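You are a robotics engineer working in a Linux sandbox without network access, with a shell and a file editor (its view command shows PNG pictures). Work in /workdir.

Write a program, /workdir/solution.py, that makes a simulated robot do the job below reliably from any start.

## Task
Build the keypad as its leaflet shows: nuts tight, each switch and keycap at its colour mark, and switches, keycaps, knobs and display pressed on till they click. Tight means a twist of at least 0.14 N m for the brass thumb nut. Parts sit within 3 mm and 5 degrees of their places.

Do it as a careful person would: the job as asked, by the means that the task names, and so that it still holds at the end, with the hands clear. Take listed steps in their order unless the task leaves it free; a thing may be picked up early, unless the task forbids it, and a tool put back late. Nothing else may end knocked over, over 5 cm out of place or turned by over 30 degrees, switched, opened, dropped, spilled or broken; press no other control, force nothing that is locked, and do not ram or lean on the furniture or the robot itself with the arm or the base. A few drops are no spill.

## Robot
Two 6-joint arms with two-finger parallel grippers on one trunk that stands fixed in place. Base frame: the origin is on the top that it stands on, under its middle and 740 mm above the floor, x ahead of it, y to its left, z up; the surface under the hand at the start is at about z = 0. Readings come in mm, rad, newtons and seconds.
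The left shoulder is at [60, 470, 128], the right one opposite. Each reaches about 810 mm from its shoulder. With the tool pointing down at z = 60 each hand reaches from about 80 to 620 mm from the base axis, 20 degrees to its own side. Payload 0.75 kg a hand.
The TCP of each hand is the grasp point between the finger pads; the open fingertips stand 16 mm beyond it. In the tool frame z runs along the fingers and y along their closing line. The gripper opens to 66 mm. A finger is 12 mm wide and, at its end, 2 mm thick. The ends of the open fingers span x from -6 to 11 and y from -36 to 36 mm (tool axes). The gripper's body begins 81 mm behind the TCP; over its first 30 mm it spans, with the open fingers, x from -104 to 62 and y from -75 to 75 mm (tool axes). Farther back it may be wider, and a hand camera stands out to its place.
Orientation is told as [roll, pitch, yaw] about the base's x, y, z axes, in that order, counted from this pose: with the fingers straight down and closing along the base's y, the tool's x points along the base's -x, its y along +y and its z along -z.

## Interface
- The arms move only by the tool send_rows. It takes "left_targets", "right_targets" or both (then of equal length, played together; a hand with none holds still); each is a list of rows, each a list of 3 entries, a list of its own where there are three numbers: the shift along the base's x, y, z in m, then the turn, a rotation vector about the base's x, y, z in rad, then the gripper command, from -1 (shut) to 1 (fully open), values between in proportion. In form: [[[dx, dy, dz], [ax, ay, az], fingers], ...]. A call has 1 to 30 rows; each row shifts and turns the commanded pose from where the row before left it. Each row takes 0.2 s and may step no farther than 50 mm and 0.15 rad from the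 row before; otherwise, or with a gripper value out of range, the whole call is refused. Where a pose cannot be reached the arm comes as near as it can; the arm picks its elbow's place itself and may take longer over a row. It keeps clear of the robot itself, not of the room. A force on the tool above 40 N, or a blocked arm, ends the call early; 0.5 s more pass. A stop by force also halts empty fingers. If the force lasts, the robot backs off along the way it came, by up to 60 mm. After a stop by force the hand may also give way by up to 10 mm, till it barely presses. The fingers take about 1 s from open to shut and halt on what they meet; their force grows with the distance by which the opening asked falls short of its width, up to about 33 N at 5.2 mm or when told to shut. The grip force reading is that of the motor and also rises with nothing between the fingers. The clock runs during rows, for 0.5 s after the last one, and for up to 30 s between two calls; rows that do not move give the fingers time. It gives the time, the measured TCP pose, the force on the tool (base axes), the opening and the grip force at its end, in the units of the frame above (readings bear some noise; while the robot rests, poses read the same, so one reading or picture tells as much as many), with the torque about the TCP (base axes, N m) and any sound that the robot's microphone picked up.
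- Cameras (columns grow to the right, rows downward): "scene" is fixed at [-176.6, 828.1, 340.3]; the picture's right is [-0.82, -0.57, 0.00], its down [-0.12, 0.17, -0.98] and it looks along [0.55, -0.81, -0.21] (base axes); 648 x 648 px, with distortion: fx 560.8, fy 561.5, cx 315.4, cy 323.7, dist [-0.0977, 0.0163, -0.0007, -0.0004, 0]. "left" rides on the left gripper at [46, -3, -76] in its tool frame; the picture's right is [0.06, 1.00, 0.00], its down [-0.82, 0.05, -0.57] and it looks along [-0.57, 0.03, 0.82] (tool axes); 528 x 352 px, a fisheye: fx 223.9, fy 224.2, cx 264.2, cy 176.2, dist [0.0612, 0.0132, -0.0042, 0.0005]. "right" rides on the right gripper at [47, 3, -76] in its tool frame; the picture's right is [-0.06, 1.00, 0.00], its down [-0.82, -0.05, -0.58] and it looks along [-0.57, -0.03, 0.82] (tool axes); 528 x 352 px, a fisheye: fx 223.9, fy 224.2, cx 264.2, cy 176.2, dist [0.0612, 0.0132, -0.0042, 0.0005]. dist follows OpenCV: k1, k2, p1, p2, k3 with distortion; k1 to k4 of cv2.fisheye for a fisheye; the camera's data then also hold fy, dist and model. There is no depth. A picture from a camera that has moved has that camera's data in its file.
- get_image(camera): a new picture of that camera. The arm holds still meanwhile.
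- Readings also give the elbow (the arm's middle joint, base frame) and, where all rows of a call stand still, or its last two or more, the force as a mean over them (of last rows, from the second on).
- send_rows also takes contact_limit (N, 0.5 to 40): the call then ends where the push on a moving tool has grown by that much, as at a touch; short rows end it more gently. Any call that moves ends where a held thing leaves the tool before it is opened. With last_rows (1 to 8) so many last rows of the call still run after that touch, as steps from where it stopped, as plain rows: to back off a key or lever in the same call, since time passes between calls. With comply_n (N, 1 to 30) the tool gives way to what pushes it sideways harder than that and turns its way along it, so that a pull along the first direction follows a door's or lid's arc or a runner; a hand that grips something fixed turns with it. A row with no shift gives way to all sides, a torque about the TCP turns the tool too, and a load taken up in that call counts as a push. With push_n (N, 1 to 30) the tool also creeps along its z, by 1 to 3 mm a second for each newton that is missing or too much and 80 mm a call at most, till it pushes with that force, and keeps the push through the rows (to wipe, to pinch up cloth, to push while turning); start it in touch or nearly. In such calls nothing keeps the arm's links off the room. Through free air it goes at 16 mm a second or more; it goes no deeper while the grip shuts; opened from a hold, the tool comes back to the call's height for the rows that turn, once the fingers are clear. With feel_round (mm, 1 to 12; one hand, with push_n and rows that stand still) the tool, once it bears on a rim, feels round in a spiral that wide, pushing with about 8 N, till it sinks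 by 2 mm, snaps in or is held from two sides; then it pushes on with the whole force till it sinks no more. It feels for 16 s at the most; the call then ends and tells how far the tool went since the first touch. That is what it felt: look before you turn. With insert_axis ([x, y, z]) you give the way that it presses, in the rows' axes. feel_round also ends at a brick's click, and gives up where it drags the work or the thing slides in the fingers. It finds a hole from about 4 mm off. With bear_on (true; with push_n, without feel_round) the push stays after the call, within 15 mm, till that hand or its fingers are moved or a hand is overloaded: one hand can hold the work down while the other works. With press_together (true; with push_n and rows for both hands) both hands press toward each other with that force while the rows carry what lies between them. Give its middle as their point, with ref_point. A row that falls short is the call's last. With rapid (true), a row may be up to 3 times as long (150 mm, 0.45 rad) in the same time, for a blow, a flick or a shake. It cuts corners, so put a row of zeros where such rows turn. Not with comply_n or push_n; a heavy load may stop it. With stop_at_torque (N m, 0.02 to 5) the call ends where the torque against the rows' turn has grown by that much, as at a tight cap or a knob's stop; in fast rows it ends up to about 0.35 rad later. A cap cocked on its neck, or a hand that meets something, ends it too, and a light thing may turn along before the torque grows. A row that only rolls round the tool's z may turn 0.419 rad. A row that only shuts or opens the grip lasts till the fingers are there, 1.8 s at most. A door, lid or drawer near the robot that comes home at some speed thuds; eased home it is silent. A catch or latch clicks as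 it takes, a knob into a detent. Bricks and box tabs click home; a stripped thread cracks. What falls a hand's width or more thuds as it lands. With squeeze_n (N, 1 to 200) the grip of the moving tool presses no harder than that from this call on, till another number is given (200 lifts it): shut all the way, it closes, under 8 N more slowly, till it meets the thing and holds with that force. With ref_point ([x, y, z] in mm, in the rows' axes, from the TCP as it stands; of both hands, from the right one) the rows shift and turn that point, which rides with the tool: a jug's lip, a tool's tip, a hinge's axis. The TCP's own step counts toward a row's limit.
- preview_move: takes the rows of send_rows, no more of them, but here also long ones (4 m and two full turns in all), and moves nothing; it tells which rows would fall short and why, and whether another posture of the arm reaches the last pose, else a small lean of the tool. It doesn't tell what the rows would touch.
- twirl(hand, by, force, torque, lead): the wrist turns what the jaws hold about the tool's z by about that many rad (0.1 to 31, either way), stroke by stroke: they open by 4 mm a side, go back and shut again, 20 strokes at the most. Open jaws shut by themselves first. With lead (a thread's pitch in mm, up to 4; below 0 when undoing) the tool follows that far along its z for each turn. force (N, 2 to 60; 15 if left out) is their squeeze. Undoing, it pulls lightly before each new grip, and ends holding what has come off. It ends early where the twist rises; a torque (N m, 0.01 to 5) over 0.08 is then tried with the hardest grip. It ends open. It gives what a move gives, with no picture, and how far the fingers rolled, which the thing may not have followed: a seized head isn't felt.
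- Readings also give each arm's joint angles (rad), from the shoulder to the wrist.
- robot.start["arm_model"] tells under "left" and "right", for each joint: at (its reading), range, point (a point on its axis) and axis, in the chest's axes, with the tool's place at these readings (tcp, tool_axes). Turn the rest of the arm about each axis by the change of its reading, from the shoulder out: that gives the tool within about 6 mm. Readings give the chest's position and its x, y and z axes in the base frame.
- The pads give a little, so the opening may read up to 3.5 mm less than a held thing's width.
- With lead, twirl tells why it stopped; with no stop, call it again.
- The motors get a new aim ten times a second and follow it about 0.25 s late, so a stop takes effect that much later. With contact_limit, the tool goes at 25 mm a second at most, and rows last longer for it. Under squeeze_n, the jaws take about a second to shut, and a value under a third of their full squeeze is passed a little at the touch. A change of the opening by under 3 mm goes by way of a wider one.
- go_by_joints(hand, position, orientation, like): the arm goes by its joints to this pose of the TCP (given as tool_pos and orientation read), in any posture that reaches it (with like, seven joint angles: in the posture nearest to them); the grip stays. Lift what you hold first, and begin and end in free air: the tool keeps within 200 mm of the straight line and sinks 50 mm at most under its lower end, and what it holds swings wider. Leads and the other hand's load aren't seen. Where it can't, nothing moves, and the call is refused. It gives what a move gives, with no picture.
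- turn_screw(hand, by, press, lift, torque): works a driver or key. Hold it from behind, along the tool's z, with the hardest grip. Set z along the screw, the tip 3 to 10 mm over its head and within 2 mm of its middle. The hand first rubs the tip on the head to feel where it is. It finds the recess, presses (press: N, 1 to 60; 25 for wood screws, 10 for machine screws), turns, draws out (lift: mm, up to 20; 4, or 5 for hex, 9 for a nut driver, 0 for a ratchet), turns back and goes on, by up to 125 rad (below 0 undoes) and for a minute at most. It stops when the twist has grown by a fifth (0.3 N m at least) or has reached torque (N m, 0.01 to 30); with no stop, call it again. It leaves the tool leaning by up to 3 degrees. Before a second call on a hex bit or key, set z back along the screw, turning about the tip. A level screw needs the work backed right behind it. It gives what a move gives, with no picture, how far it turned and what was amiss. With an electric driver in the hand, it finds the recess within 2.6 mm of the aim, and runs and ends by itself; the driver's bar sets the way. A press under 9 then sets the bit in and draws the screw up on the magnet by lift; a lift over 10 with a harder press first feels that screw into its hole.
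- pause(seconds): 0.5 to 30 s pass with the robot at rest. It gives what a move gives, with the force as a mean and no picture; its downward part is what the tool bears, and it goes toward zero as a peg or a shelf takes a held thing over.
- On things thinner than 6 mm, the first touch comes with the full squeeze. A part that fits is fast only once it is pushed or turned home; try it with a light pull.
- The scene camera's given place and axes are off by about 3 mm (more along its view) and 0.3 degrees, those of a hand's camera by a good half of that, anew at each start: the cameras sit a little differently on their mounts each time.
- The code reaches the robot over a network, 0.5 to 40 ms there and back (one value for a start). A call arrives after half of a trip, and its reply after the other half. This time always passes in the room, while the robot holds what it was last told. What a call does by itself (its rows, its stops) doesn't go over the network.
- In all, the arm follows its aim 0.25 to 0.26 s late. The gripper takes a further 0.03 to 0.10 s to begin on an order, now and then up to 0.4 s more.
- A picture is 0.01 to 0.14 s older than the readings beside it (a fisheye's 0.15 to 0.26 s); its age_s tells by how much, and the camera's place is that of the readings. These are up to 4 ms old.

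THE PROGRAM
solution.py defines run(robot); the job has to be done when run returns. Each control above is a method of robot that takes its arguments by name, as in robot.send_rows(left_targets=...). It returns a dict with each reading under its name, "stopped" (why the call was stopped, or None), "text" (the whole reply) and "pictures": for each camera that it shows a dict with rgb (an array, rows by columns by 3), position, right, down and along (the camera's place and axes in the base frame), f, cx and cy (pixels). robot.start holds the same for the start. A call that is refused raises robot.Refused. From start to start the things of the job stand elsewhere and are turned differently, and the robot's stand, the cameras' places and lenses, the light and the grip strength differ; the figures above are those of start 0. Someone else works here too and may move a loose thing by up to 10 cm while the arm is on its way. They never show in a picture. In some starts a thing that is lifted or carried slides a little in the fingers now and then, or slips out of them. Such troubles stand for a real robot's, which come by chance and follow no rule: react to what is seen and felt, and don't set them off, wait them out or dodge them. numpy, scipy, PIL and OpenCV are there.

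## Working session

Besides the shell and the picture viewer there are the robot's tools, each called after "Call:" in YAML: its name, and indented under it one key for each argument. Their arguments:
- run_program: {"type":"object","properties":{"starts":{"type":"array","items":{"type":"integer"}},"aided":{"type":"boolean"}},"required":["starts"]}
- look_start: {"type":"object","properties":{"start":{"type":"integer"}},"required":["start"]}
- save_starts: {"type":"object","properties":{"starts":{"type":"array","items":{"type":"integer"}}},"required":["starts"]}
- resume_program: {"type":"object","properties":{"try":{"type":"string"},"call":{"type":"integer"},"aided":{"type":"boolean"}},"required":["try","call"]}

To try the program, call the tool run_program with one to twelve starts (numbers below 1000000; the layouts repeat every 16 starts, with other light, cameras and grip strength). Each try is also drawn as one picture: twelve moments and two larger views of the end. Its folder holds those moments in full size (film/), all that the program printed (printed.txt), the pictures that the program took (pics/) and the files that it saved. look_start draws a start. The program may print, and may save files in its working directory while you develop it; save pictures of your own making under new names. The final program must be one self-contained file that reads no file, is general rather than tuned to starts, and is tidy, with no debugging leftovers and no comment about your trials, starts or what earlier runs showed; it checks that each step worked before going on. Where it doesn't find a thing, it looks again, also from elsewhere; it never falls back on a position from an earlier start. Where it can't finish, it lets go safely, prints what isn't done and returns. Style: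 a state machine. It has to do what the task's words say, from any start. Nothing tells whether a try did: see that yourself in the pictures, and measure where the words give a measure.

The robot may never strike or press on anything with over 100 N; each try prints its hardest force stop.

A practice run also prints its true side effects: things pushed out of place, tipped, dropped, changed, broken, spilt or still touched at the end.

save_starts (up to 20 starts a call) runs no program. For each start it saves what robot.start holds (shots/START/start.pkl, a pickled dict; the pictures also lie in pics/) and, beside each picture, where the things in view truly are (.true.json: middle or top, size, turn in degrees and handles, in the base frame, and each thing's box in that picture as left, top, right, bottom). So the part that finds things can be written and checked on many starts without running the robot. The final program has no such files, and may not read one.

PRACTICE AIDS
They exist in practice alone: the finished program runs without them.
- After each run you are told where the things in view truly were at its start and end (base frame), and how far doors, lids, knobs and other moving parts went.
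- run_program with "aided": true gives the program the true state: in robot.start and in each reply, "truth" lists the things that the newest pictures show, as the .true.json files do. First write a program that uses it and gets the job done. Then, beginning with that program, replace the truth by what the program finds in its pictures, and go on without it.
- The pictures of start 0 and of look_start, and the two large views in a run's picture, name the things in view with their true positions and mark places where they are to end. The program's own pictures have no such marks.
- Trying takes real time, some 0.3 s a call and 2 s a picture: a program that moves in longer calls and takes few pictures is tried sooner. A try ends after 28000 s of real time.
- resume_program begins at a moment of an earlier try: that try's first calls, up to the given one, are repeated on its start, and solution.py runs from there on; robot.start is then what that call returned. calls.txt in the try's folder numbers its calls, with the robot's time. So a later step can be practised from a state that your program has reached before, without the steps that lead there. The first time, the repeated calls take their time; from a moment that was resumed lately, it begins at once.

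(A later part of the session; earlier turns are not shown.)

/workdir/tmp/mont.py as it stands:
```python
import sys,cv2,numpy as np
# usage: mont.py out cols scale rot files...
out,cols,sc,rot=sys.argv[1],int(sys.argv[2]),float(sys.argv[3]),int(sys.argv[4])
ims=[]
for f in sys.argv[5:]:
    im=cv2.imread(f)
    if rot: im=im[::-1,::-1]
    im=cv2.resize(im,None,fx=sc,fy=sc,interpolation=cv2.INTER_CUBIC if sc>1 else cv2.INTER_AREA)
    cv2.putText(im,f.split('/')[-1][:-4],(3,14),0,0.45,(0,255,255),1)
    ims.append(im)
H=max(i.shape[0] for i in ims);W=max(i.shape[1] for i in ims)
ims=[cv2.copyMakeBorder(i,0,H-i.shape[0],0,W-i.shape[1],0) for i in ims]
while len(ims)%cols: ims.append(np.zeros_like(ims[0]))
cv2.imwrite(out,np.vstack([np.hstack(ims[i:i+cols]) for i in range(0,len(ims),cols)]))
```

Call:
run_program:
  starts: [2,3,4]

```text
start 2: the program ran to its end; ended at 56 s after 60 calls; force stops 0; side effects: none; picture: runs/004_start2/film.png
truly, at the start (base frame, mm): keypad case middle [275.0, 1.0, 20.0], turned -88.0 degrees; keypad circuit board middle [256.0, 281.0, 29.0], turned -88.0 degrees; damper frame middle [337.0, 284.0, 22.0], turned -88.0 degrees; switch plate middle [401.0, 286.0, 21.0], turned -88.0 degrees; brass thumb nut middle [405.0, -168.0, 15.0], turned 97.0 degrees; brass thumb nut middle [391.0, -222.0, 15.0], turned -88.0 degrees; red key switch middle [229.0, -314.0, 15.0], turned 103.0 degrees; brown key switch middle [176.0, -125.0, 7.0], turned 34.0 degrees; blue key switch middle [41.0, -315.0, 7.0], turned -144.0 degrees; white key switch middle [87.0, -187.0, 7.0], turned -8.0 degrees; green key switch middle [284.0, -352.0, 15.0], turned -88.0 degrees; yellow key switch middle [198.0, -198.0, 7.0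], turned 116.0 degrees; red keycap middle [320.0, -170.0, 13.0], turned -101.0 degrees; brown keycap middle [338.0, -354.0, 13.0], turned -88.0 degrees; blue keycap middle [301.0, -269.0, 13.0], turned -39.0 degrees; white keycap middle [215.0, -483.0, 5.0], turned -72.0 degrees
truly, at the end (base frame, mm): keypad case middle [275.0, 1.0, 20.0], turned -88.0 degrees; keypad circuit board middle [256.0, 281.0, 29.0], turned -88.0 degrees; damper frame middle [337.0, 284.0, 22.0], turned -88.0 degrees; switch plate middle [401.0, 286.0, 21.0], turned -88.0 degrees; brass thumb nut middle [405.0, -168.0, 15.0], turned 97.0 degrees; brass thumb nut middle [391.0, -222.0, 15.0], turned -88.0 degrees; red key switch middle [229.0, -314.0, 15.0], turned 103.0 degrees; brown key switch middle [176.0, -125.0, 7.0], turned 34.0 degrees; blue key switch middle [41.0, -315.0, 7.0], turned -144.0 degrees; white key switch middle [87.0, -187.0, 7.0], turned -8.0 degrees; green key switch middle [284.0, -352.0, 15.0], turned -88.0 degrees; yellow key switch middle [198.0, -198.0, 7.0], turned 116.0 degrees; red keycap middle [320.0, -170.0, 13.0], turned -101.0 degrees; brown keycap middle [338.0, -354.0, 13.0], turned -88.0 degrees; blue keycap middle [301.0, -269.0, 13.0], turned -39.0 degrees; white keycap middle [215.0, -483.0, 5.0], turned -72.0 degrees
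7.7] [-0.014, -0.003, -0.005] [-1.7, -2.1, -0.4] [0.894, 0.264, 0.0, 1.735, -0.012, 1.15, 0.904] 1.5 2.25
[-20.0, 0, 0] 1 0 {} -> [-15.4   2.3  -4. ] [ 301.3 -152.1   73.7] [-0.023, 0.002, 0.0] [2.4, 3.1, -0.2] [0.927, 0.253, 0.0, 1.768, -0.012, 1.141, 0.932] 0.8 1.23
[0, 0, 0] 1 0 {} -> [-0.3 -0.3 -0.1] [ 301.  -152.4   73.6] [-0.023, 0.002, 0.0] [1.9, 1.9, -0.3] [0.927, 0.251, 0.0, 1.77, -0.012, 1.14, 0.932] 0.7 1.19
[0, 0, 0] 1 4 {} -> [-0.1 -0.1  0. ] [ 300.9 -152.5   73.6] [-0.023, 0.002, 0.0] [1.3, 2.9, -1.0] [0.929, 0.251, 0.0, 1.77, -0.012, 1.14, 0.932] 1.5 2.98
[0, 20.0, 0] 1 0 {} -> [-2.5 17.5  2.9] [ 298.4 -135.    76.5] [-0.016, -0.004, 0.0] [-2.3, -3.4, -0.6] [0.958, 0.279, 0.0, 1.716, -0.012, 1.157, 0.962] 0.7 1.25
[0, 0, 0] 1 0 {} -> [0.2 0.4 0.1] [ 298.6 -134.6   76.6] [-0.014, -0.004, 0.0] [-2.0, -3.5, -0.4] [0.958, 0.281, 0.0, 1.714, -0.012, 1.157, 0.963] 0.8 1.11
[0, 0, 0] 1 4 {} -> [0.3 0.2 0. ] [ 298.9 -134.4   76.6] [-0.014, -0.004, 0.0] [-1.4, -2.7, 0.8] [0.958, 0.281, 0.0, 1.714, -0.012, 1.157, 0.963] 1.5 2.4
[0, -20.0, 0] 1 0 {} -> [  0.5 -15.6  -2.9] [ 299.4 -150.    73.7] [-0.022, 0.002, -0.007] [2.5, 2.6, -0.4] [0.934, 0.255, 0.0, 1.765, -0.012, 1.141, 0.946] 0.7 1.27
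[0, 0, 0] 1 0 {} -> [-0.2 -0.3 -0.2] [ 299.2 -150.3   73.5] [-0.022, 0.002, -0.007] [2.4, 2.9, -0.3] [0.934, 0.253, 0.0, 1.766, -0.012, 1.14, 0.946] 0.8 2.29
[0, 0, 0] 1 4 {} -> [-0.1 -0.2  0.1] [ 299.1 -150.5   73.6] [-0.022, 0.002, -0.007] [1.9, 2.9, -0.7] [0.934, 0.253, 0.0, 1.768, -0.012, 1.14, 0.944] 1.5 2.3
[0, 0, 20.0] 1 0 {} -> [-1.9 -2.9 14.9] [ 297.2 -153.4   88.5] [-0.031, 0.007, -0.007] [-0.6, -0.2, -0.8] [0.934, 0.229, 0.0, 1.749, -0.012, 1.194, 0.944] 0.7 1.3
[0, 0, 0] 1 0 {} -> [0.  0.  0.4] [ 297.2 -153.4   88.9] [-0.031, 0.007, -0.007] [0.0, -1.4, -2.0] [0.934, 0.229, 0.0, 1.749, -0.012, 1.196, 0.944] 0.8 1.26
[0, 0, 0] 1 4 {} -> [0.1 0.2 0.4] [ 297.3 -153.2   89.3] [-0.03, 0.007, -0.007] [-1.0, 0.0, -1.9] [0.934, 0.227, 0.0, 1.747, -0.012, 1.196, 0.944] 1.5 2.4
[0, 0, -20.0] 1 0 {} -> [ 2.2  3.  -7.4] [ 299.5 -150.2   81.9] [-0.005, -0.01, -0.005] [-0.4, 0.4, 1.2] [0.934, 0.23, 0.0, 1.77, -0.012, 1.14, 0.944] 0.7 2.24
[0, 0, 0] 1 0 {} -> [ 0.  -0.1 -0.5] [ 299.5 -150.3   81.4] [-0.005, -0.01, -0.005] [0.0, 0.2, 1.3] [0.934, 0.23, 0.0, 1.772, -0.012, 1.138, 0.944] 0.8 1.2
[0, 0, 0] 1 4 {} -> [-0.1 -0.2 -0.3] [ 299.4 -150.5   81.1] [-0.005, -0.01, -0.005] [0.7, 1.1, 1.0] [0.934, 0.23, 0.0, 1.772, -0.012, 1.136, 0.944] 1.5 2.65
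T1 1797869810.1888573

start 3: the program ran to its end; ended at 55 s after 60 calls; force stops 0; side effects: none; picture: runs/004_start3/film.png
truly, at the start (base frame, mm): keypad case middle [427.0, 59.0, 20.0], turned -77.0 degrees; keypad circuit board middle [248.0, 290.0, 29.0], turned -90.0 degrees; damper frame middle [329.0, 290.0, 22.0], turned -90.0 degrees; switch plate middle [392.0, 290.0, 21.0], turned -90.0 degrees; brass thumb nut middle [388.0, -111.0, 15.0], turned 173.0 degrees; brass thumb nut middle [431.0, -200.0, 15.0], turned 64.0 degrees; red key switch middle [267.0, -272.0, 15.0], turned -69.0 degrees; brown key switch middle [234.0, -145.0, 15.0], turned -156.0 degrees; blue key switch middle [253.0, -390.0, 15.0], turned -90.0 degrees; white key switch middle [220.0, -242.0, 15.0], turned -159.0 degrees; green key switch middle [186.0, -335.0, 15.0], turned 176.0 degrees; yellow key switch middle [245.0, -190.0, 15.0], turned 17.0 degrees; red keycap middle [307.0, -201.0, 13.0], turned -90.0 degrees; brown keycap middle [331.0, -355.0, 13.0], turned -91.0 degrees; blue keycap middle [307.0, -250.0, 13.0], turned -90.0 degrees; white keycap middle [288.0, -424.0, 11.0], turned 165.0 degrees
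truly, at the end (base frame, mm): keypad case middle [427.0, 59.0, 20.0], turned -77.0 degrees; keypad circuit board middle [248.0, 290.0, 29.0], turned -90.0 degrees; damper frame middle [329.0, 290.0, 22.0], turned -90.0 degrees; switch plate middle [392.0, 290.0, 21.0], turned -90.0 degrees; brass thumb nut middle [388.0, -111.0, 15.0], turned 173.0 degrees; brass thumb nut middle [431.0, -200.0, 15.0], turned 64.0 degrees; red key switch middle [267.0, -272.0, 15.0], turned -69.0 degrees; brown key switch middle [234.0, -145.0, 15.0], turned -156.0 degrees; blue key switch middle [253.0, -390.0, 15.0], turned -90.0 degrees; white key switch middle [220.0, -242.0, 15.0], turned -159.0 degrees; green key switch middle [186.0, -335.0, 15.0], turned 176.0 degrees; yellow key switch middle [245.0, -190.0, 15.0], turned 17.0 degrees; red keycap middle [307.0, -201.0, 13.0], turned -90.0 degrees; brown keycap middle [331.0, -355.0, 13.0], turned -91.0 degrees; blue keycap middle [307.0, -250.0, 13.0], turned -90.0 degrees; white keycap middle [288.0, -424.0, 11.0], turned 165.0 degrees
14.7 -154.1   76.9] [-0.011, -0.002, 0.0] [-2.8, -2.3, -0.5] [0.895, 0.26, 0.0, 1.744, -0.007, 1.145, 0.897] 1.5 1.98
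[-20.0, 0, 0] 1 0 {} -> [-14.8   0.9  -3.8] [ 299.9 -153.2   73.1] [-0.016, 0.002, 0.0] [1.3, 3.1, 0.1] [0.925, 0.246, 0.0, 1.78, -0.007, 1.131, 0.929] 0.7 2.14
[0, 0, 0] 1 0 {} -> [-0.2 -0.1  0. ] [ 299.7 -153.3   73.1] [-0.016, 0.002, 0.0] [3.1, 3.0, 0.4] [0.927, 0.244, 0.0, 1.782, -0.007, 1.129, 0.929] 0.8 1.22
[0, 0, 0] 1 4 {} -> [-0.2 -0.1  0. ] [ 299.5 -153.4   73.1] [-0.016, 0.002, 0.0] [2.9, 3.0, -0.4] [0.927, 0.244, 0.0, 1.782, -0.007, 1.129, 0.929] 1.5 2.16
[0, 20.0, 0] 1 0 {} -> [-2.7 16.9  3.7] [ 296.8 -136.5   76.8] [-0.01, -0.001, 0.0] [-1.8, -2.6, -0.2] [0.956, 0.271, 0.0, 1.728, -0.007, 1.15, 0.96] 0.7 1.32
[0, 0, 0] 1 0 {} -> [ 0.3  0.6 -0.1] [ 297.1 -135.9   76.7] [-0.01, -0.001, 0.0] [-1.1, -3.4, -0.3] [0.956, 0.272, 0.0, 1.726, -0.007, 1.15, 0.96] 0.7 1.06
[0, 0, 0] 1 4 {} -> [0.1 0.2 0.1] [ 297.2 -135.7   76.8] [-0.01, -0.001, 0.0] [-2.2, -3.0, -0.9] [0.956, 0.272, 0.0, 1.724, -0.007, 1.15, 0.96] 1.5 2.18
[0, -20.0, 0] 1 0 {} -> [ -0.6 -15.5  -3.7] [ 296.6 -151.2   73.1] [-0.015, 0.002, 0.0] [2.5, 3.3, -0.6] [0.935, 0.244, 0.0, 1.782, -0.007, 1.131, 0.937] 0.7 2.27
[0, 0, 0] 1 0 {} -> [-0.1 -0.3 -0.1] [ 296.5 -151.5   73. ] [-0.015, 0.002, 0.0] [1.3, 2.7, -0.1] [0.935, 0.243, 0.0, 1.782, -0.007, 1.129, 0.937] 0.7 1.27
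[0, 0, 0] 1 4 {} -> [ 0.  -0.2  0.1] [ 296.5 -151.7   73.1] [-0.015, 0.002, 0.0] [1.8, 3.0, -1.6] [0.935, 0.243, 0.0, 1.784, -0.007, 1.129, 0.937] 1.5 2.08
[0, 0, 20.0] 1 0 {} -> [-2.2 -3.6 14.3] [ 294.3 -155.3   87.4] [-0.026, 0.009, 0.002] [-0.5, 0.1, -2.3] [0.935, 0.218, 0.0, 1.768, -0.007, 1.182, 0.935] 0.8 1.26
[0, 0, 0] 1 0 {} -> [-0.3 -0.1  0.6] [ 294.  -155.4   88. ] [-0.026, 0.01, 0.002] [0.0, 0.0, -3.0] [0.935, 0.216, 0.0, 1.766, -0.007, 1.185, 0.935] 0.7 1.34
[0, 0, 0] 1 4 {} -> [0.3 0.2 0.4] [ 294.3 -155.2   88.4] [-0.024, 0.009, 0.002] [0.2, -0.1, -1.2] [0.934, 0.216, 0.0, 1.766, -0.007, 1.185, 0.935] 1.5 2.16
[0, 0, -20.0] 1 0 {} -> [ 3.5  4.3 -7.9] [ 297.8 -150.9   80.5] [0.0, -0.009, 0.002] [0.2, 0.1, 1.1] [0.934, 0.225, 0.0, 1.782, -0.007, 1.129, 0.935] 0.7 2.23
[0, 0, 0] 1 0 {} -> [ 0.1  0.  -0.5] [ 297.9 -150.9   80. ] [0.0, -0.009, 0.002] [-0.1, 0.6, 1.3] [0.934, 0.225, 0.0, 1.784, -0.007, 1.127, 0.935] 0.7 1.32
[0, 0, 0] 1 4 {} -> [-0.3 -0.1  0. ] [ 297.6 -151.    80. ] [0.0, -0.009, 0.002] [-0.1, 0.5, 0.9] [0.934, 0.225, 0.0, 1.784, -0.007, 1.127, 0.935] 1.5 2.33
T1 1797869806.224759

start 4: the program ran to its end; ended at 57 s after 60 calls; force stops 0; side effects: none; picture: runs/004_start4/film.png
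truly, at the start (base frame, mm): keypad case middle [288.0, 9.0, 19.0], turned -5.0 degrees; keypad circuit board middle [279.0, 287.0, 29.0], turned -92.0 degrees; damper frame middle [360.0, 284.0, 22.0], turned -92.0 degrees; switch plate middle [423.0, 282.0, 21.0], turned -92.0 degrees; brass thumb nut middle [417.0, -147.0, 15.0], turned 44.0 degrees; brass thumb nut middle [377.0, -224.0, 15.0], turned -92.0 degrees; red key switch middle [235.0, -300.0, 15.0], turned -6.0 degrees; brown key switch middle [221.0, -156.0, 15.0], turned -142.0 degrees; blue key switch middle [213.0, -400.0, 15.0], turned -20.0 degrees; white key switch middle [180.0, -230.0, 7.0], turned -12.0 degrees; green key switch middle [185.0, -349.0, 8.0], turned 97.0 degrees; yellow key switch middle [203.0, -194.0, 15.0], turned -149.0 degrees; red keycap middle [320.0, -206.0, 13.0], turned -92.0 degrees; brown keycap middle [314.0, -351.0, 13.0], turned -92.0 degrees; blue keycap middle [318.0, -254.0, 13.0], turned -92.0 degrees; white keycap middle [277.0, -382.0, 13.0], turned -102.0 degrees
truly, at the end (base frame, mm): keypad case middle [288.0, 9.0, 19.0], turned -5.0 degrees; keypad circuit board middle [279.0, 287.0, 29.0], turned -92.0 degrees; damper frame middle [360.0, 284.0, 22.0], turned -92.0 degrees; switch plate middle [423.0, 282.0, 21.0], turned -92.0 degrees; brass thumb nut middle [417.0, -147.0, 15.0], turned 44.0 degrees; brass thumb nut middle [377.0, -224.0, 15.0], turned -92.0 degrees; red key switch middle [235.0, -300.0, 15.0], turned -6.0 degrees; brown key switch middle [221.0, -156.0, 15.0], turned -142.0 degrees; blue key switch middle [213.0, -400.0, 15.0], turned -20.0 degrees; white key switch middle [180.0, -230.0, 7.0], turned -12.0 degrees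; green key switch middle [185.0, -349.0, 8.0], turned 97.0 degrees; yellow key switch middle [203.0, -194.0, 15.0], turned -149.0 degrees; red keycap middle [320.0, -206.0, 13.0], turned -92.0 degrees; brown keycap middle [314.0, -351.0, 13.0], turned -92.0 degrees; blue keycap middle [318.0, -254.0, 13.0], turned -92.0 degrees; white keycap middle [277.0, -382.0, 13.0], turned -102.0 degrees
.4] [-0.005, 0.0, -0.003] [-2.2, -2.8, -0.1] [0.894, 0.257, 0.0, 1.744, -0.003, 1.147, 0.899] 1.5 2.11
[-20.0, 0, 0] 1 0 {} -> [-15.6   2.   -3.6] [ 298.8 -152.1   74.8] [-0.01, 0.004, 0.004] [2.3, 3.0, -0.5] [0.929, 0.241, 0.0, 1.778, -0.003, 1.131, 0.927] 0.8 1.44
[0, 0, 0] 1 0 {} -> [-0.2 -0.3 -0.1] [ 298.6 -152.4   74.7] [-0.01, 0.004, 0.002] [1.8, 3.1, -0.3] [0.929, 0.241, 0.0, 1.78, -0.003, 1.131, 0.927] 0.7 1.18
[0, 0, 0] 1 4 {} -> [-0.2 -0.2  0. ] [ 298.4 -152.6   74.7] [-0.01, 0.004, 0.002] [2.3, 2.9, -0.3] [0.929, 0.241, 0.0, 1.782, -0.003, 1.131, 0.927] 1.5 3.21
[0, 20.0, 0] 1 0 {} -> [-2.4 15.9  2.2] [ 296.  -136.7   76.9] [-0.007, 0.0, 0.002] [-1.3, -2.9, -0.4] [0.956, 0.269, 0.0, 1.731, -0.003, 1.148, 0.955] 0.8 1.36
[0, 0, 0] 1 0 {} -> [0.2 0.3 0.1] [ 296.2 -136.4   77. ] [-0.007, 0.0, 0.002] [-2.5, -2.7, -0.4] [0.956, 0.269, 0.0, 1.73, -0.003, 1.148, 0.956] 0.7 1.21
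[0, 0, 0] 1 4 {} -> [0.1 0.2 0.3] [ 296.3 -136.2   77.3] [-0.007, 0.0, 0.002] [-1.3, -2.9, -0.8] [0.956, 0.269, 0.0, 1.728, -0.003, 1.15, 0.956] 1.6 2.28
[0, -20.0, 0] 1 0 {} -> [  0.1 -14.9  -2.6] [ 296.4 -151.1   74.7] [-0.011, 0.002, -0.004] [1.2, 3.4, -0.8] [0.935, 0.239, 0.0, 1.782, -0.003, 1.131, 0.939] 0.7 1.32
[0, 0, 0] 1 0 {} -> [-0.3 -0.3 -0.3] [ 296.1 -151.4   74.4] [-0.011, 0.002, -0.002] [1.7, 3.4, -0.3] [0.935, 0.239, 0.0, 1.785, -0.003, 1.127, 0.939] 0.7 2.4
[0, 0, 0] 1 4 {} -> [ 0.  -0.2 -0.1] [ 296.1 -151.6   74.3] [-0.011, 0.002, -0.002] [2.4, 3.3, -0.3] [0.935, 0.237, 0.0, 1.785, -0.003, 1.127, 0.937] 1.6 2.41
[0, 0, 20.0] 1 0 {} -> [-2.5 -3.8 14.9] [ 293.6 -155.4   89.2] [-0.023, 0.01, -0.002] [0.0, -0.7, -1.1] [0.934, 0.213, 0.0, 1.768, -0.003, 1.185, 0.937] 0.7 1.39
[0, 0, 0] 1 0 {} -> [0.4 0.3 1.1] [ 294.  -155.1   90.3] [-0.021, 0.01, -0.002] [-0.9, -0.2, -1.9] [0.934, 0.213, 0.0, 1.765, -0.003, 1.189, 0.935] 0.8 1.33
[0, 0, 0] 1 4 {} -> [0.2 0.2 0.4] [ 294.2 -154.9   90.7] [-0.021, 0.009, -0.002] [-0.5, 0.2, -1.2] [0.934, 0.213, 0.0, 1.765, -0.003, 1.189, 0.935] 1.5 2.86
[0, 0, -20.0] 1 0 {} -> [ 3.   4.6 -7.9] [ 297.2 -150.3   82.8] [0.005, -0.009, 0.0] [0.4, 0.1, 1.5] [0.934, 0.22, 0.0, 1.782, -0.003, 1.131, 0.935] 0.7 3.54
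[0, 0, 0] 1 0 {} -> [ 0.1  0.  -1. ] [ 297.3 -150.3   81.8] [0.005, -0.009, 0.0] [0.3, -0.2, 2.0] [0.934, 0.222, 0.0, 1.784, -0.003, 1.127, 0.935] 0.8 1.77
[0, 0, 0] 1 4 {} -> [-0.1 -0.3 -0.4] [ 297.2 -150.6   81.4] [0.005, -0.009, 0.0] [-0.1, 0.8, 1.1] [0.934, 0.222, 0.0, 1.785, -0.003, 1.127, 0.935] 1.5 2.53
T1 1797869815.6797044
```

```bash
cd /workdir; grep -h '^T[01]' runs/004_start*/printed.txt; sed -n 2,44p runs/004_start2/printed.txt | cut -c1-175
```

```text
T0 1797869707.8046744
T1 1797869810.1888573
T0 1797869709.1617024
T1 1797869806.224759
T0 1797869710.3311
T1 1797869815.6797044
go right [300, -150, 80] [0, 0, 0] -> [ 297.9 -155.5   78. ] [-0.016, -0.002, 0.0] None 3.0 [-1.7, -2.0, -0.4]
[0, 0, 0] 1 2 {} -> [0.1 0.2 0.1] [ 298.  -155.3   78.1] [-0.016, -0.002, 0.0] [-1.1, -3.1, 0.4] [0.929, 0.229, 0.0, 1.785, -0.01, 1.138, 0.934] 1.1 1.79
[0, 0, 0] 1 2 {} -> [0.1 0.2 0.1] [ 298.1 -155.1   78.2] [-0.016, -0.002, 0.0] [-1.2, -2.8, -0.7] [0.929, 0.229, 0.0, 1.785, -0.01, 1.138, 0.934] 1.1 1.56
[0, 0, 0] 1 2 {} -> [0.1 0.3 0.1] [ 298.2 -154.8   78.3] [-0.014, -0.003, 0.0] [-1.2, -2.4, -0.2] [0.929, 0.229, 0.0, 1.785, -0.01, 1.138, 0.934] 1.2 2.72
[0, 0, 0] 1 2 {} -> [0.1 0.1 0.1] [ 298.3 -154.7   78.4] [-0.014, -0.003, 0.0] [-0.5, -1.9, 0.0] [0.929, 0.229, 0.0, 1.784, -0.01, 1.138, 0.934] 1.1 1.82
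[0, 0, 0] 1 20 {} -> [0.2 0.6 0.2] [ 298.5 -154.1   78.6] [-0.014, -0.003, 0.0] [-1.3, -0.8, 0.0] [0.93, 0.23, 0.0, 1.782, -0.012, 1.138, 0.934] 4.7 6.57
[1.0, 0, 0] 1 0 {} -> [ 0.1  0.1 -0.1] [ 298.6 -154.    78.5] [-0.014, -0.003, 0.0] [-1.1, -2.8, -0.7] [0.93, 0.23, 0.0, 1.782, -0.012, 1.138, 0.934] 0.7 2.28
[1.0, 0, 0] 1 0 {} -> [ 0.1  0.5 -0.8] [ 298.7 -153.5   77.7] [-0.014, -0.003, 0.0] [-1.6, -2.5, -0.1] [0.93, 0.234, 0.0, 1.78, -0.012, 1.138, 0.934] 0.8 1.21
[1.0, 0, 0] 1 0 {} -> [0.1 0.1 0.1] [ 298.8 -153.4   77.8] [-0.014, -0.003, 0.0] [-2.1, -2.4, -0.5] [0.93, 0.234, 0.0, 1.78, -0.012, 1.138, 0.934] 0.7 1.19
[1.0, 0, 0] 1 0 {} -> [0.8 0.9 0.2] [ 299.6 -152.5   78. ] [-0.014, -0.003, 0.0] [-1.8, -2.2, 0.5] [0.929, 0.237, 0.0, 1.775, -0.012, 1.14, 0.934] 0.7 1.06
[1.0, 0, 0] 1 0 {} -> [ 0.9  0.6 -0.6] [ 300.5 -151.9   77.4] [-0.014, -0.003, -0.002] [-2.4, -2.1, -0.7] [0.929, 0.241, 0.0, 1.772, -0.012, 1.14, 0.934] 0.7 1.36
[1.0, 0, 0] 1 0 {} -> [0.7 0.4 0. ] [ 301.2 -151.5   77.4] [-0.014, -0.003, -0.002] [-2.2, -1.5, -0.2] [0.929, 0.243, 0.0, 1.768, -0.012, 1.14, 0.934] 0.8 1.37
[-1.0, 0, 0] 1 0 {} -> [0.1 0.1 0.1] [ 301.3 -151.4   77.5] [-0.014, -0.003, -0.002] [-0.9, -0.8, 0.7] [0.929, 0.243, 0.0, 1.768, -0.012, 1.14, 0.934] 0.7 1.16
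[-1.0, 0, 0] 1 0 {} -> [0. 0. 0.] [ 301.3 -151.4   77.5] [-0.014, -0.003, -0.002] [-0.7, -1.3, 0.2] [0.929, 0.243, 0.0, 1.766, -0.012, 1.14, 0.934] 0.7 2.33
[-1.0, 0, 0] 1 0 {} -> [0.1 0.  0. ] [ 301.4 -151.4   77.5] [-0.014, -0.003, -0.002] [0.0, 2.0, -0.1] [0.929, 0.243, 0.0, 1.766, -0.012, 1.14, 0.934] 0.8 1.36
[-1.0, 0, 0] 1 0 {} -> [ 0.   0.  -0.1] [ 301.4 -151.4   77.4] [-0.014, -0.003, -0.002] [1.2, 1.0, 0.7] [0.929, 0.243, 0.0, 1.766, -0.012, 1.14, 0.934] 0.7 1.22
[-1.0, 0, 0] 1 0 {} -> [-0.3 -0.3 -0.5] [ 301.1 -151.7   76.9] [-0.014, -0.003, -0.002] [1.4, 0.7, -0.2] [0.929, 0.243, 0.0, 1.77, -0.012, 1.138, 0.934] 0.7 1.24
[-1.0, 0, 0] 1 0 {} -> [-0.1 -0.1 -0.3] [ 301.  -151.8   76.6] [-0.014, -0.003, -0.002] [1.7, 1.3, 0.1] [0.929, 0.243, 0.0, 1.77, -0.012, 1.138, 0.934] 0.8 1.26
[0, 1.0, 0] 1 0 {} -> [-0.4  0.3 -0.1] [ 300.6 -151.5   76.5] [-0.014, -0.003, -0.003] [1.1, 1.7, -0.2] [0.929, 0.243, 0.0, 1.77, -0.012, 1.138, 0.937] 0.7 1.21
[0, 1.0, 0] 1 0 {} -> [-0.1 -0.1  0. ] [ 300.5 -151.6   76.5] [-0.014, -0.003, -0.003] [-0.2, 0.2, 0.0] [0.93, 0.243, 0.0, 1.77, -0.012, 1.138, 0.937] 0.7 1.25
[0, 1.0, 0] 1 0 {} -> [-0.4  0.3 -0.1] [ 300.1 -151.3   76.4] [-0.015, -0.003, -0.003] [0.0, -2.3, 0.3] [0.93, 0.243, 0.0, 1.77, -0.012, 1.14, 0.939] 0.7 1.96
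[0, 1.0, 0] 1 0 {} -> [-0.8  0.8  0.5] [ 299.3 -150.5   76.9] [-0.015, -0.003, -0.003] [-1.0, -2.8, -0.9] [0.934, 0.243, 0.0, 1.768, -0.012, 1.141, 0.941] 0.8 1.39
[0, 1.0, 0] 1 0 {} -> [-0.1  1.1  1.3] [ 299.2 -149.4   78.2] [-0.014, -0.003, -0.003] [-1.9, -3.0, 0.2] [0.935, 0.244, 0.0, 1.765, -0.012, 1.143, 0.942] 0.7 1.18
[0, 1.0, 0] 1 0 {} -> [-0.8  0.8  0. ] [ 298.4 -148.6   78.2] [-0.014, -0.003, -0.003] [-1.2, -1.7, 0.4] [0.937, 0.244, 0.0, 1.763, -0.012, 1.145, 0.946] 0.7 1.37
[0, -1.0, 0] 1 0 {} -> [0.1 0.1 0. ] [ 298.5 -148.5   78.2] [-0.014, -0.003, -0.003] [-0.5, -2.0, -0.5] [0.937, 0.244, 0.0, 1.763, -0.012, 1.145, 0.946] 0.8 1.33
[0, -1.0, 0] 1 0 {} -> [0.  0.  0.1] [ 298.5 -148.5   78.3] [-0.014, -0.003, -0.003] [-0.2, -0.4, 1.1] [0.937, 0.244, 0.0, 1.763, -0.012, 1.145, 0.946] 0.7 1.03
[0, -1.0, 0] 1 0 {} -> [ 0.2  0.4 -0.1] [ 298.7 -148.1   78.2] [-0.013, -0.005, -0.004] [0.8, 1.1, 0.8] [0.937, 0.244, 0.0, 1.763, -0.012, 1.141, 0.946] 0.7 1.31
[0, -1.0, 0] 1 0 {} -> [ 0.5  0.  -0.2] [ 299.2 -148.1   78. ] [-0.013, -0.005, -0.004] [1.1, 2.4, 0.9] [0.937, 0.244, 0.0, 1.763, -0.012, 1.141, 0.946] 0.7 2.4
[0, -1.0, 0] 1 0 {} -> [-0.8 -1.  -0.8] [ 298.4 -149.1   77.2] [-0.014, -0.003, -0.004] [2.1, 2.2, 0.4] [0.937, 0.244, 0.0, 1.766, -0.012, 1.141, 0.946] 0.8 1.51
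[0, -1.0, 0] 1 0 {} -> [-0.6 -1.1 -0.9] [ 297.8 -150.2   76.3] [-0.017, -0.002, -0.003] [1.5, 2.5, 1.1] [0.937, 0.244, 0.0, 1.77, -0.012, 1.14, 0.946] 0.7 1.26
[0, 0, 1.0] 1 0 {} -> [ 0.  -0.2 -0.1] [ 297.8 -150.4   76.2] [-0.017, -0.002, -0.005] [0.3, 3.0, -0.3] [0.937, 0.244, 0.0, 1.77, -0.012, 1.14, 0.946] 0.7 1.42
[0, 0, 1.0] 1 0 {} -> [-0.2 -0.5  0.3] [ 297.6 -150.9   76.5] [-0.019, 0.0, -0.005] [0.4, 1.9, 0.1] [0.937, 0.244, 0.0, 1.772, -0.012, 1.143, 0.946] 0.8 1.26
[0, 0, 1.0] 1 0 {} -> [ 0.  -0.1  0. ] [ 297.6 -151.    76.5] [-0.019, 0.0, -0.005] [1.1, 1.3, -0.4] [0.935, 0.244, 0.0, 1.772, -0.012, 1.143, 0.944] 0.7 1.09
[0, 0, 1.0] 1 0 {} -> [-0.3 -0.7 -0.1] [ 297.3 -151.7   76.4] [-0.022, 0.002, -0.005] [-0.1, 1.2, -0.7] [0.935, 0.243, 0.0, 1.772, -0.012, 1.148, 0.944] 0.7 1.07
[0, 0, 1.0] 1 0 {} -> [-0.2 -0.4  0.2] [ 297.1 -152.1   76.6] [-0.024, 0.004, -0.005] [0.6, 2.9, -0.9] [0.935, 0.243, 0.0, 1.772, -0.012, 1.15, 0.944] 0.8 2.1
[0, 0, 1.0] 1 0 {} -> [-0.3 -0.3  0.9] [ 296.8 -152.4   77.5] [-0.024, 0.004, -0.005] [0.3, 2.0, -1.5] [0.935, 0.241, 0.0, 1.772, -0.012, 1.154, 0.944] 0.7 1.37
[0, 0, -1.0] 1 0 {} -> [0.1 0.1 0.1] [ 296.9 -152.3   77.6] [-0.024, 0.004, -0.005] [0.7, 1.1, -1.0] [0.935, 0.241, 0.0, 1.77, -0.012, 1.154, 0.944] 0.7 1.22
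[0, 0, -1.0] 1 0 {} -> [0.3 0.3 0.1] [ 297.2 -152.    77.7] [-0.022, 0.002, -0.005] [0.1, 0.9, -0.3] [0.935, 0.241, 0.0, 1.77, -0.012, 1.15, 0.944] 0.7 1.31
[0, 0, -1.0] 1 0 {} -> [0.3 0.6 0. ] [ 297.5 -151.4   77.7] [-0.021, 0.0, -0.006] [1.1, 1.9, -0.3] [0.935, 0.241, 0.0, 1.772, -0.012, 1.147, 0.944] 0.8 1.19
[0, 0, -1.0] 1 0 {} -> [0.2 0.3 0. ] [ 297.7 -151.1   77.7] [-0.019, 0.0, -0.006] [0.0, 2.1, 0.1] [0.935, 0.241, 0.0, 1.772, -0.012, 1.145, 0.944] 0.7 1.22
[0, 0, -1.0] 1 0 {} -> [ 0.3  0.4 -0.2] [ 298.  -150.7   77.5] [-0.016, -0.002, -0.005] [1.4, 2.4, 0.4] [0.935, 0.241, 0.0, 1.772, -0.012, 1.143, 0.944] 0.7 1.28
[0, 0, -1.0] 1 0 {} -> [ 0.4  0.4 -0.1] [ 298.4 -150.3   77.4] [-0.014, -0.005, -0.005] [1.1, 2.3, 1.1] [0.935, 0.241, 0.0, 1.772, -0.012, 1.138, 0.944] 0.8 2.27
[20.0, 0, 0] 1 0 {} -> [17.8 -4.5  0.2] [ 316.2 -154.8   77.6] [-0.014, -0.003, -0.007] [-1.2, -2.3, -0.7] [0.894, 0.262, 0.0, 1.738, -0.012, 1.15, 0.906] 0.7 1.27
```

```bash
cd /workdir; cat > tmp/cam.py <<'E'
import numpy as np, cv2
from scipy.spatial.transform import Rotation as Rot
from scipy.optimize import least_squares
def camRT(p):
    R=np.array([p['right'],p['down'],p['along']],float).T
    u,_,v=np.linalg.svd(R); return u@v,np.array(p['position'],float)
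def proj(p,X,R=None,t=None):
    if R is None: R,t=camRT(p)
    c=(np.atleast_2d(X)-t)@R
    k=p['dist']
    if p['model']=='fisheye':
        r=np.hypot(c[:,0],c[:,1])+1e-12; th=np.arctan2(r,c[:,2]); t2=th*th
        d=th*(1+t2*(k[0]+t2*(k[1]+t2*(k[2]+t2*k[3]))))
        return np.c_[p['cx']+p['f']*d*c[:,0]/r,p['cy']+p['fy']*d*c[:,1]/r]
    x=c[:,0]/c[:,2];y=c[:,1]/c[:,2];r2=x*x+y*y;s=1+k[0]*r2+k[1]*r2*r2
    return np.c_[p['cx']+p['f']*(x*s+2*k[2]*x*y+k[3]*(r2+2*x*x)),p['cy']+p['fy']*(y*s+k[2]*(r2+2*y*y)+2*k[3]*x*y)]
def corners(t):
    s=np.array(t['size'])/2;c=np.array([[a,b,d] for a in(-1,1) for b in(-1,1) for d in(-1,1)])*s
    return c@Rot.from_euler('z',t['yaw'],degrees=True).as_matrix().T+t['centre']
def fit_true(p,things):
    R,t=camRT(p)
    T=[x for x in things if 'box' in x and x['tilt']==0 and x['box'][0]>-60 and x['box'][1]>-60 and x['box'][2]<600 and x['box'][3]<400]
    if len(T)<3: return None
    def res(v):
        R2=Rot.from_rotvec(v[:3]).as_matrix()@R;o=[]
        for x in T:
            u=proj(p,corners(x),R2,t+v[3:]); o+=list(np.r_[u.min(0),u.max(0)]-x['box'])
        return np.array(o)
    s=least_squares(res,np.zeros(6),loss='soft_l1')
    return s.x,np.sqrt(np.mean(s.fun**2)),len(T),np.sqrt(np.mean(res(np.zeros(6))**2))
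E
python3 - <<'E'
import sys; sys.path.insert(0,'/workdir/tmp')
from cam import *
import json,pickle
np.set_printoptions(precision=1,suppress=True)
for s in range(16):
    d=pickle.load(open(f'/workdir/shots/{s}/start.pkl','rb'))
    for c in ('left','right'):
        T=json.load(open(f'/workdir/shots/{s}/pics/000_{c}.true.json'))['things']
        f=fit_true(d['pictures'][c],T)
        if f: print(s,c,np.degrees(f[0][:3]),f[0][3:],round(f[1],2),f[2],round(f[3],1))
E
```

```text
0 left [-10.6   8.6  11.7] [  7.1  22.6 -50.2] 12.73 4 25.1
0 right [-0.3  1.4  5.5] [ 3.  -7.5  1.5] 4.5 12 12.8
1 left [-6.6 19.6 -7.4] [100.9   2.2 -48.6] 17.47 3 25.3
1 right [ 5.8 -2.2  3.1] [-8.4 -7.8  0.5] 4.04 14 18.4
2 left [-17.5  13.    2.3] [  45.5   30.3 -143.8] 7.38 3 15.6
2 right [ 1.6  2.3 -0.5] [ 6.  -6.1 -0.6] 4.24 11 6.2
3 left [-0.1  0.  -0.2] [-2.2  4.2  0.3] 7.38 13 7.5
3 right [1.9 1.9 2.2] [10.  -7.8  2.4] 2.82 15 6.7
4 left [ -5.7  10.4 -11.3] [ 78.2  19.2 -16.1] 11.24 3 24.4
4 right [-2.1  1.3  2.7] [13.6 -5.5 -1.2] 7.45 15 11.5
5 left [-5.4  0.8 -8.1] [ 31.6   5.3 -24.3] 17.24 3 24.7
5 right [ 5.6  2.  -2.7] [ 12.  -10.8 -10.6] 5.24 12 16.0
6 left [ 1.3 -3.3  0.8] [-10.2  -3.4  -1.9] 5.35 15 8.0
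6 right [-1.  -1.7  5.3] [-6.3 -4.2  0.1] 9.35 15 12.3
7 left [ 1.3 -2.1  0.3] [-3.4 -2.6 -4.2] 2.47 13 5.9
7 right [ 0.5 -5.2 -1.4] [-18.9   8.1  -2.4] 3.74 14 10.0
8 left [ 1.7 -1.9  3.6] [ 1.6 -1.1 -1.1] 3.68 13 13.5
8 right [1.2 3.6 0. ] [18.  -8.8  4.6] 2.6 14 4.0
9 left [  6.   13.8 -10.8] [107.3 -44.1 -40.5] 5.34 3 15.0
9 right [-0.1 -3.1  1.2] [-14.2  -6.4  -2. ] 7.76 15 8.6
10 left [-8.  -1.3  1.1] [  2.3   3.9 -50.1] 6.1 4 15.5
10 right [ 2.8  1.2 -0.9] [ 1.7 -4.1 -3.5] 5.77 14 9.9
11 left [ -2.4 -11.9  -7. ] [-23.5  25.2 -45.2] 10.45 3 17.1
11 right [2.7 0.4 0.8] [ 4.2 -5.7 -1.9] 9.08 13 12.6
12 left [-5.5 12.7 -8.4] [ 79.8  10.7 -39.8] 10.42 3 15.6
12 right [-0.3  0.8  0.2] [  3.3 -12.5   0.6] 5.77 15 7.8
13 right [ 1.2 -1.1  0.3] [-0.  -4.6 -0.1] 3.85 11 5.6
14 left [-9.  -6.3 -8.6] [ -5.9  53.9 -70.5] 4.94 3 13.2
14 right [2.2 4.8 0. ] [ 21.3 -11.5   5.1] 6.17 14 8.2
15 left [-1.   1.  -0.5] [0.3 2.5 2.7] 2.19 15 4.7
15 right [ 1.2 -2.9  0. ] [  4.5 -10.6  -6.1] 5.72 16 11.6
```

```bash
cd /workdir
cat > tmp/base.py <<'E'
import numpy as np, cv2, os, sys, time, pickle
from scipy.spatial.transform import Rotation as Rot
R0=np.diag([-1.,1.,-1.])
LOG=open('log.txt','w')
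def log(*a): print(*a,file=LOG,flush=True)
def rpy2R(o): return Rot.from_euler('xyz',o).as_matrix()@R0
DATA=[]
class Arm:
    def __init__(s,robot,h):
        s.robot=robot;s.h=h;s.r=robot.start;s.g=1.0
        s.cp=s.pos();s.cR=s.R()
    def pos(s): return np.array(s.r[s.h+'_tool_pos'])
    def R(s): return rpy2R(s.r[s.h+'_orientation'])
    def send(s,rows,**k):
        s.r=s.robot.send_rows(**{s.h+'_targets':rows},**k); return s.r
    def go(s,p,o=None,g=None,step=45,hold=0,**k):
        if g is not None: s.g=g
        d=np.array(p,float)-s.cp
        R=s.cR if o is None else rpy2R(o)
        rv=Rot.from_matrix(R@s.cR.T).as_rotvec()
        n=int(max(1,np.ceil(np.linalg.norm(d)/step),np.ceil(np.linalg.norm(rv)/0.14)))
        rows=[[list(d/n/1000),list(rv/n),s.g]]*n+[[[0,0,0],[0,0,0],s.g]]*hold
        for i in range(0,len(rows),30): s.send(rows[i:i+30],**k)
        s.cp=np.array(p,float);s.cR=R
        log('go',s.h,p,o,'->',s.pos(),s.r[s.h+'_orientation'],s.r['stopped'],s.r['time'],s.r[s.h+'_contact_force'])
    def pic(s):
        r=s.robot.get_image(camera=s.h)
        DATA.append(dict(h=s.h,pic=r['pictures'][s.h],truth=r.get('truth'),r={k:v for k,v in s.r.items() if k not in('pictures','truth')},cp=s.cp,cR=s.cR))
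        return r
def save(robot): pickle.dump(dict(data=DATA,start=robot.start),open('data.pkl','wb'))
E
cat tmp/base.py > solution.py; cat >> solution.py <<'E'
def run(robot):
    R=Arm(robot,'right');L=Arm(robot,'left')
    T={t['name']:t for t in robot.start['truth']} if isinstance(robot.start['truth'],list) else {t['name']:t for t in robot.start['truth']['things']}
    rng=np.random.default_rng(1)
    def look(A,c,z,yaw,back=25,pitch=0,roll=0):
        p=[c[0]+back*np.cos(yaw),c[1]+back*np.sin(yaw),z]
        A.go(p,[roll,pitch,yaw],hold=2);A.pic()
    for n in ('switch plate','damper frame','keypad circuit board'):
        c=np.array(T[n]['centre'])
        look(L,c,130,0,50)
        for dy in (60,0,-60): look(L,c+[0,dy,0],70,0)
        look(L,c,70,-1.57,0);
        look(L,c,100,-2.9,30); look(L,c,100,-1.57,0); look(L,c,100,1.0,0)
    c=np.array(T['keypad case']['centre'])
    look(L,c,130,0,50);look(L,c+[0,70,0],70,0);look(L,c+[0,70,0],70,-1.57);look(L,c+[0,50,0],80,-2.9);look(L,c+[0,50,0],80,-1.57)
    L.go([300,400,150],[0,0,0])
    for x,y in ((400,-400),(400,-300),(400,-200),(320,-150),(320,-250),(320,-350),(240,-350),(240,-250),(220,-150),(150,-200)):
        look(R,[x,y],110,0);look(R,[x,y],55,0);look(R,[x,y],60,rng.uniform(-1.5,2.5),pitch=rng.uniform(-.2,.2),roll=rng.uniform(-.2,.2))
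    save(robot)
E
```

```text
(no output)
```

Call:
run_program:
  starts: [2,14]
  aided: true

```text
start 2: the program ran to its end; ended at 143 s after 119 calls; force stops 0; side effects: none; picture: runs/005_start2/film.png
truly, at the start (base frame, mm): keypad case middle [275.0, 1.0, 20.0], turned -88.0 degrees; keypad circuit board middle [256.0, 281.0, 29.0], turned -88.0 degrees; damper frame middle [337.0, 284.0, 22.0], turned -88.0 degrees; switch plate middle [401.0, 286.0, 21.0], turned -88.0 degrees; brass thumb nut middle [405.0, -168.0, 15.0], turned 97.0 degrees; brass thumb nut middle [391.0, -222.0, 15.0], turned -88.0 degrees; red key switch middle [229.0, -314.0, 15.0], turned 103.0 degrees; brown key switch middle [176.0, -125.0, 7.0], turned 34.0 degrees; blue key switch middle [41.0, -315.0, 7.0], turned -144.0 degrees; white key switch middle [87.0, -187.0, 7.0], turned -8.0 degrees; green key switch middle [284.0, -352.0, 15.0], turned -88.0 degrees; yellow key switch middle [198.0, -198.0, 7.0], turned 116.0 degrees; red keycap middle [320.0, -170.0, 13.0], turned -101.0 degrees; brown keycap middle [338.0, -354.0, 13.0], turned -88.0 degrees; blue keycap middle [301.0, -269.0, 13.0], turned -39.0 degrees; white keycap middle [215.0, -483.0, 5.0], turned -72.0 degrees
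truly, at the end (base frame, mm): keypad case middle [275.0, 1.0, 20.0], turned -88.0 degrees; keypad circuit board middle [256.0, 281.0, 29.0], turned -88.0 degrees; damper frame middle [337.0, 284.0, 22.0], turned -88.0 degrees; switch plate middle [401.0, 286.0, 21.0], turned -88.0 degrees; brass thumb nut middle [405.0, -168.0, 15.0], turned 97.0 degrees; brass thumb nut middle [391.0, -222.0, 15.0], turned -88.0 degrees; red key switch middle [229.0, -314.0, 15.0], turned 103.0 degrees; brown key switch middle [176.0, -125.0, 7.0], turned 34.0 degrees; blue key switch middle [41.0, -315.0, 7.0], turned -144.0 degrees; white key switch middle [87.0, -187.0, 7.0], turned -8.0 degrees; green key switch middle [284.0, -352.0, 15.0], turned -88.0 degrees; yellow key switch middle [198.0, -198.0, 7.0], turned 116.0 degrees; red keycap middle [320.0, -170.0, 13.0], turned -101.0 degrees; brown keycap middle [338.0, -354.0, 13.0], turned -88.0 degrees; blue keycap middle [301.0, -269.0, 13.0], turned -39.0 degrees; white keycap middle [215.0, -483.0, 5.0], turned -72.0 degrees

start 14: the program ran to its end; ended at 141 s after 119 calls; force stops 0; side effects: none; picture: runs/005_start14/film.png
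truly, at the start (base frame, mm): keypad case middle [282.0, -21.0, 19.0], turned 172.0 degrees; keypad circuit board middle [151.0, 175.0, 9.0], turned -90.0 degrees; damper frame middle [329.0, 290.0, 22.0], turned -90.0 degrees; switch plate middle [392.0, 290.0, 21.0], turned -90.0 degrees; brass thumb nut middle [400.0, -176.0, 15.0], turned -178.0 degrees; brass thumb nut middle [365.0, -217.0, 15.0], turned -90.0 degrees; red key switch middle [256.0, -278.0, 15.0], turned 14.0 degrees; brown key switch middle [168.0, -155.0, 8.0], turned 125.0 degrees; blue key switch middle [268.0, -383.0, 15.0], turned -50.0 degrees; white key switch middle [223.0, -249.0, 15.0], turned 19.0 degrees; green key switch middle [122.0, -358.0, 7.0], turned 54.0 degrees; yellow key switch middle [177.0, -215.0, 7.0], turned 161.0 degrees; red keycap middle [327.0, -187.0, 13.0], turned -2.0 degrees; brown keycap middle [307.0, -347.0, 13.0], turned -90.0 degrees; blue keycap middle [307.0, -250.0, 13.0], turned -90.0 degrees; white keycap middle [333.0, -381.0, 13.0], turned -114.0 degrees
truly, at the end (base frame, mm): keypad case middle [282.0, -21.0, 19.0], turned 172.0 degrees; keypad circuit board middle [151.0, 175.0, 9.0], turned -90.0 degrees; damper frame middle [329.0, 290.0, 22.0], turned -90.0 degrees; switch plate middle [392.0, 290.0, 21.0], turned -90.0 degrees; brass thumb nut middle [400.0, -176.0, 15.0], turned -178.0 degrees; brass thumb nut middle [365.0, -217.0, 15.0], turned -90.0 degrees; red key switch middle [256.0, -278.0, 15.0], turned 14.0 degrees; brown key switch middle [168.0, -155.0, 8.0], turned 125.0 degrees; blue key switch middle [268.0, -383.0, 15.0], turned -50.0 degrees; white key switch middle [223.0, -249.0, 15.0], turned 19.0 degrees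; green key switch middle [122.0, -358.0, 7.0], turned 54.0 degrees; yellow key switch middle [177.0, -215.0, 7.0], turned 161.0 degrees; red keycap middle [327.0, -187.0, 13.0], turned -2.0 degrees; brown keycap middle [307.0, -347.0, 13.0], turned -90.0 degrees; blue keycap middle [307.0, -250.0, 13.0], turned -90.0 degrees; white keycap middle [333.0, -381.0, 13.0], turned -114.0 degrees
```

```bash
cd /workdir; ls runs/005_start2/pics/*left.png | xargs -n1 basename | tr '\n' ' '; F=($(ls runs/005_start2/pics/*left.png)); python3 tmp/mont.py tmp/a.png 2 1.45 0 ${F[3]} ${F[5]} ${F[11]} ${F[19]} ${F[21]} ${F[26]}; ls -la runs/005_start2/data.pkl; df -h /workdir | tail -1
```

```text
000_left.png 002_left.png 004_left.png 006_left.png 009_left.png 011_left.png 014_left.png 016_left.png 019_left.png 021_left.png 023_left.png 026_left.png 028_left.png 030_left.png 033_left.png 035_left.png 038_left.png 040_left.png 042_left.png 045_left.png 047_left.png 049_left.png 052_left.png 054_left.png 057_left.png 059_left.png 061_left.png 064_left.png 066_left.png 069_left.png -rw-r--r-- 1 agent agent 35572200 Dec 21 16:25 runs/005_start2/data.pkl
/dev/vda        252G  1.5G   80G   2% /
```

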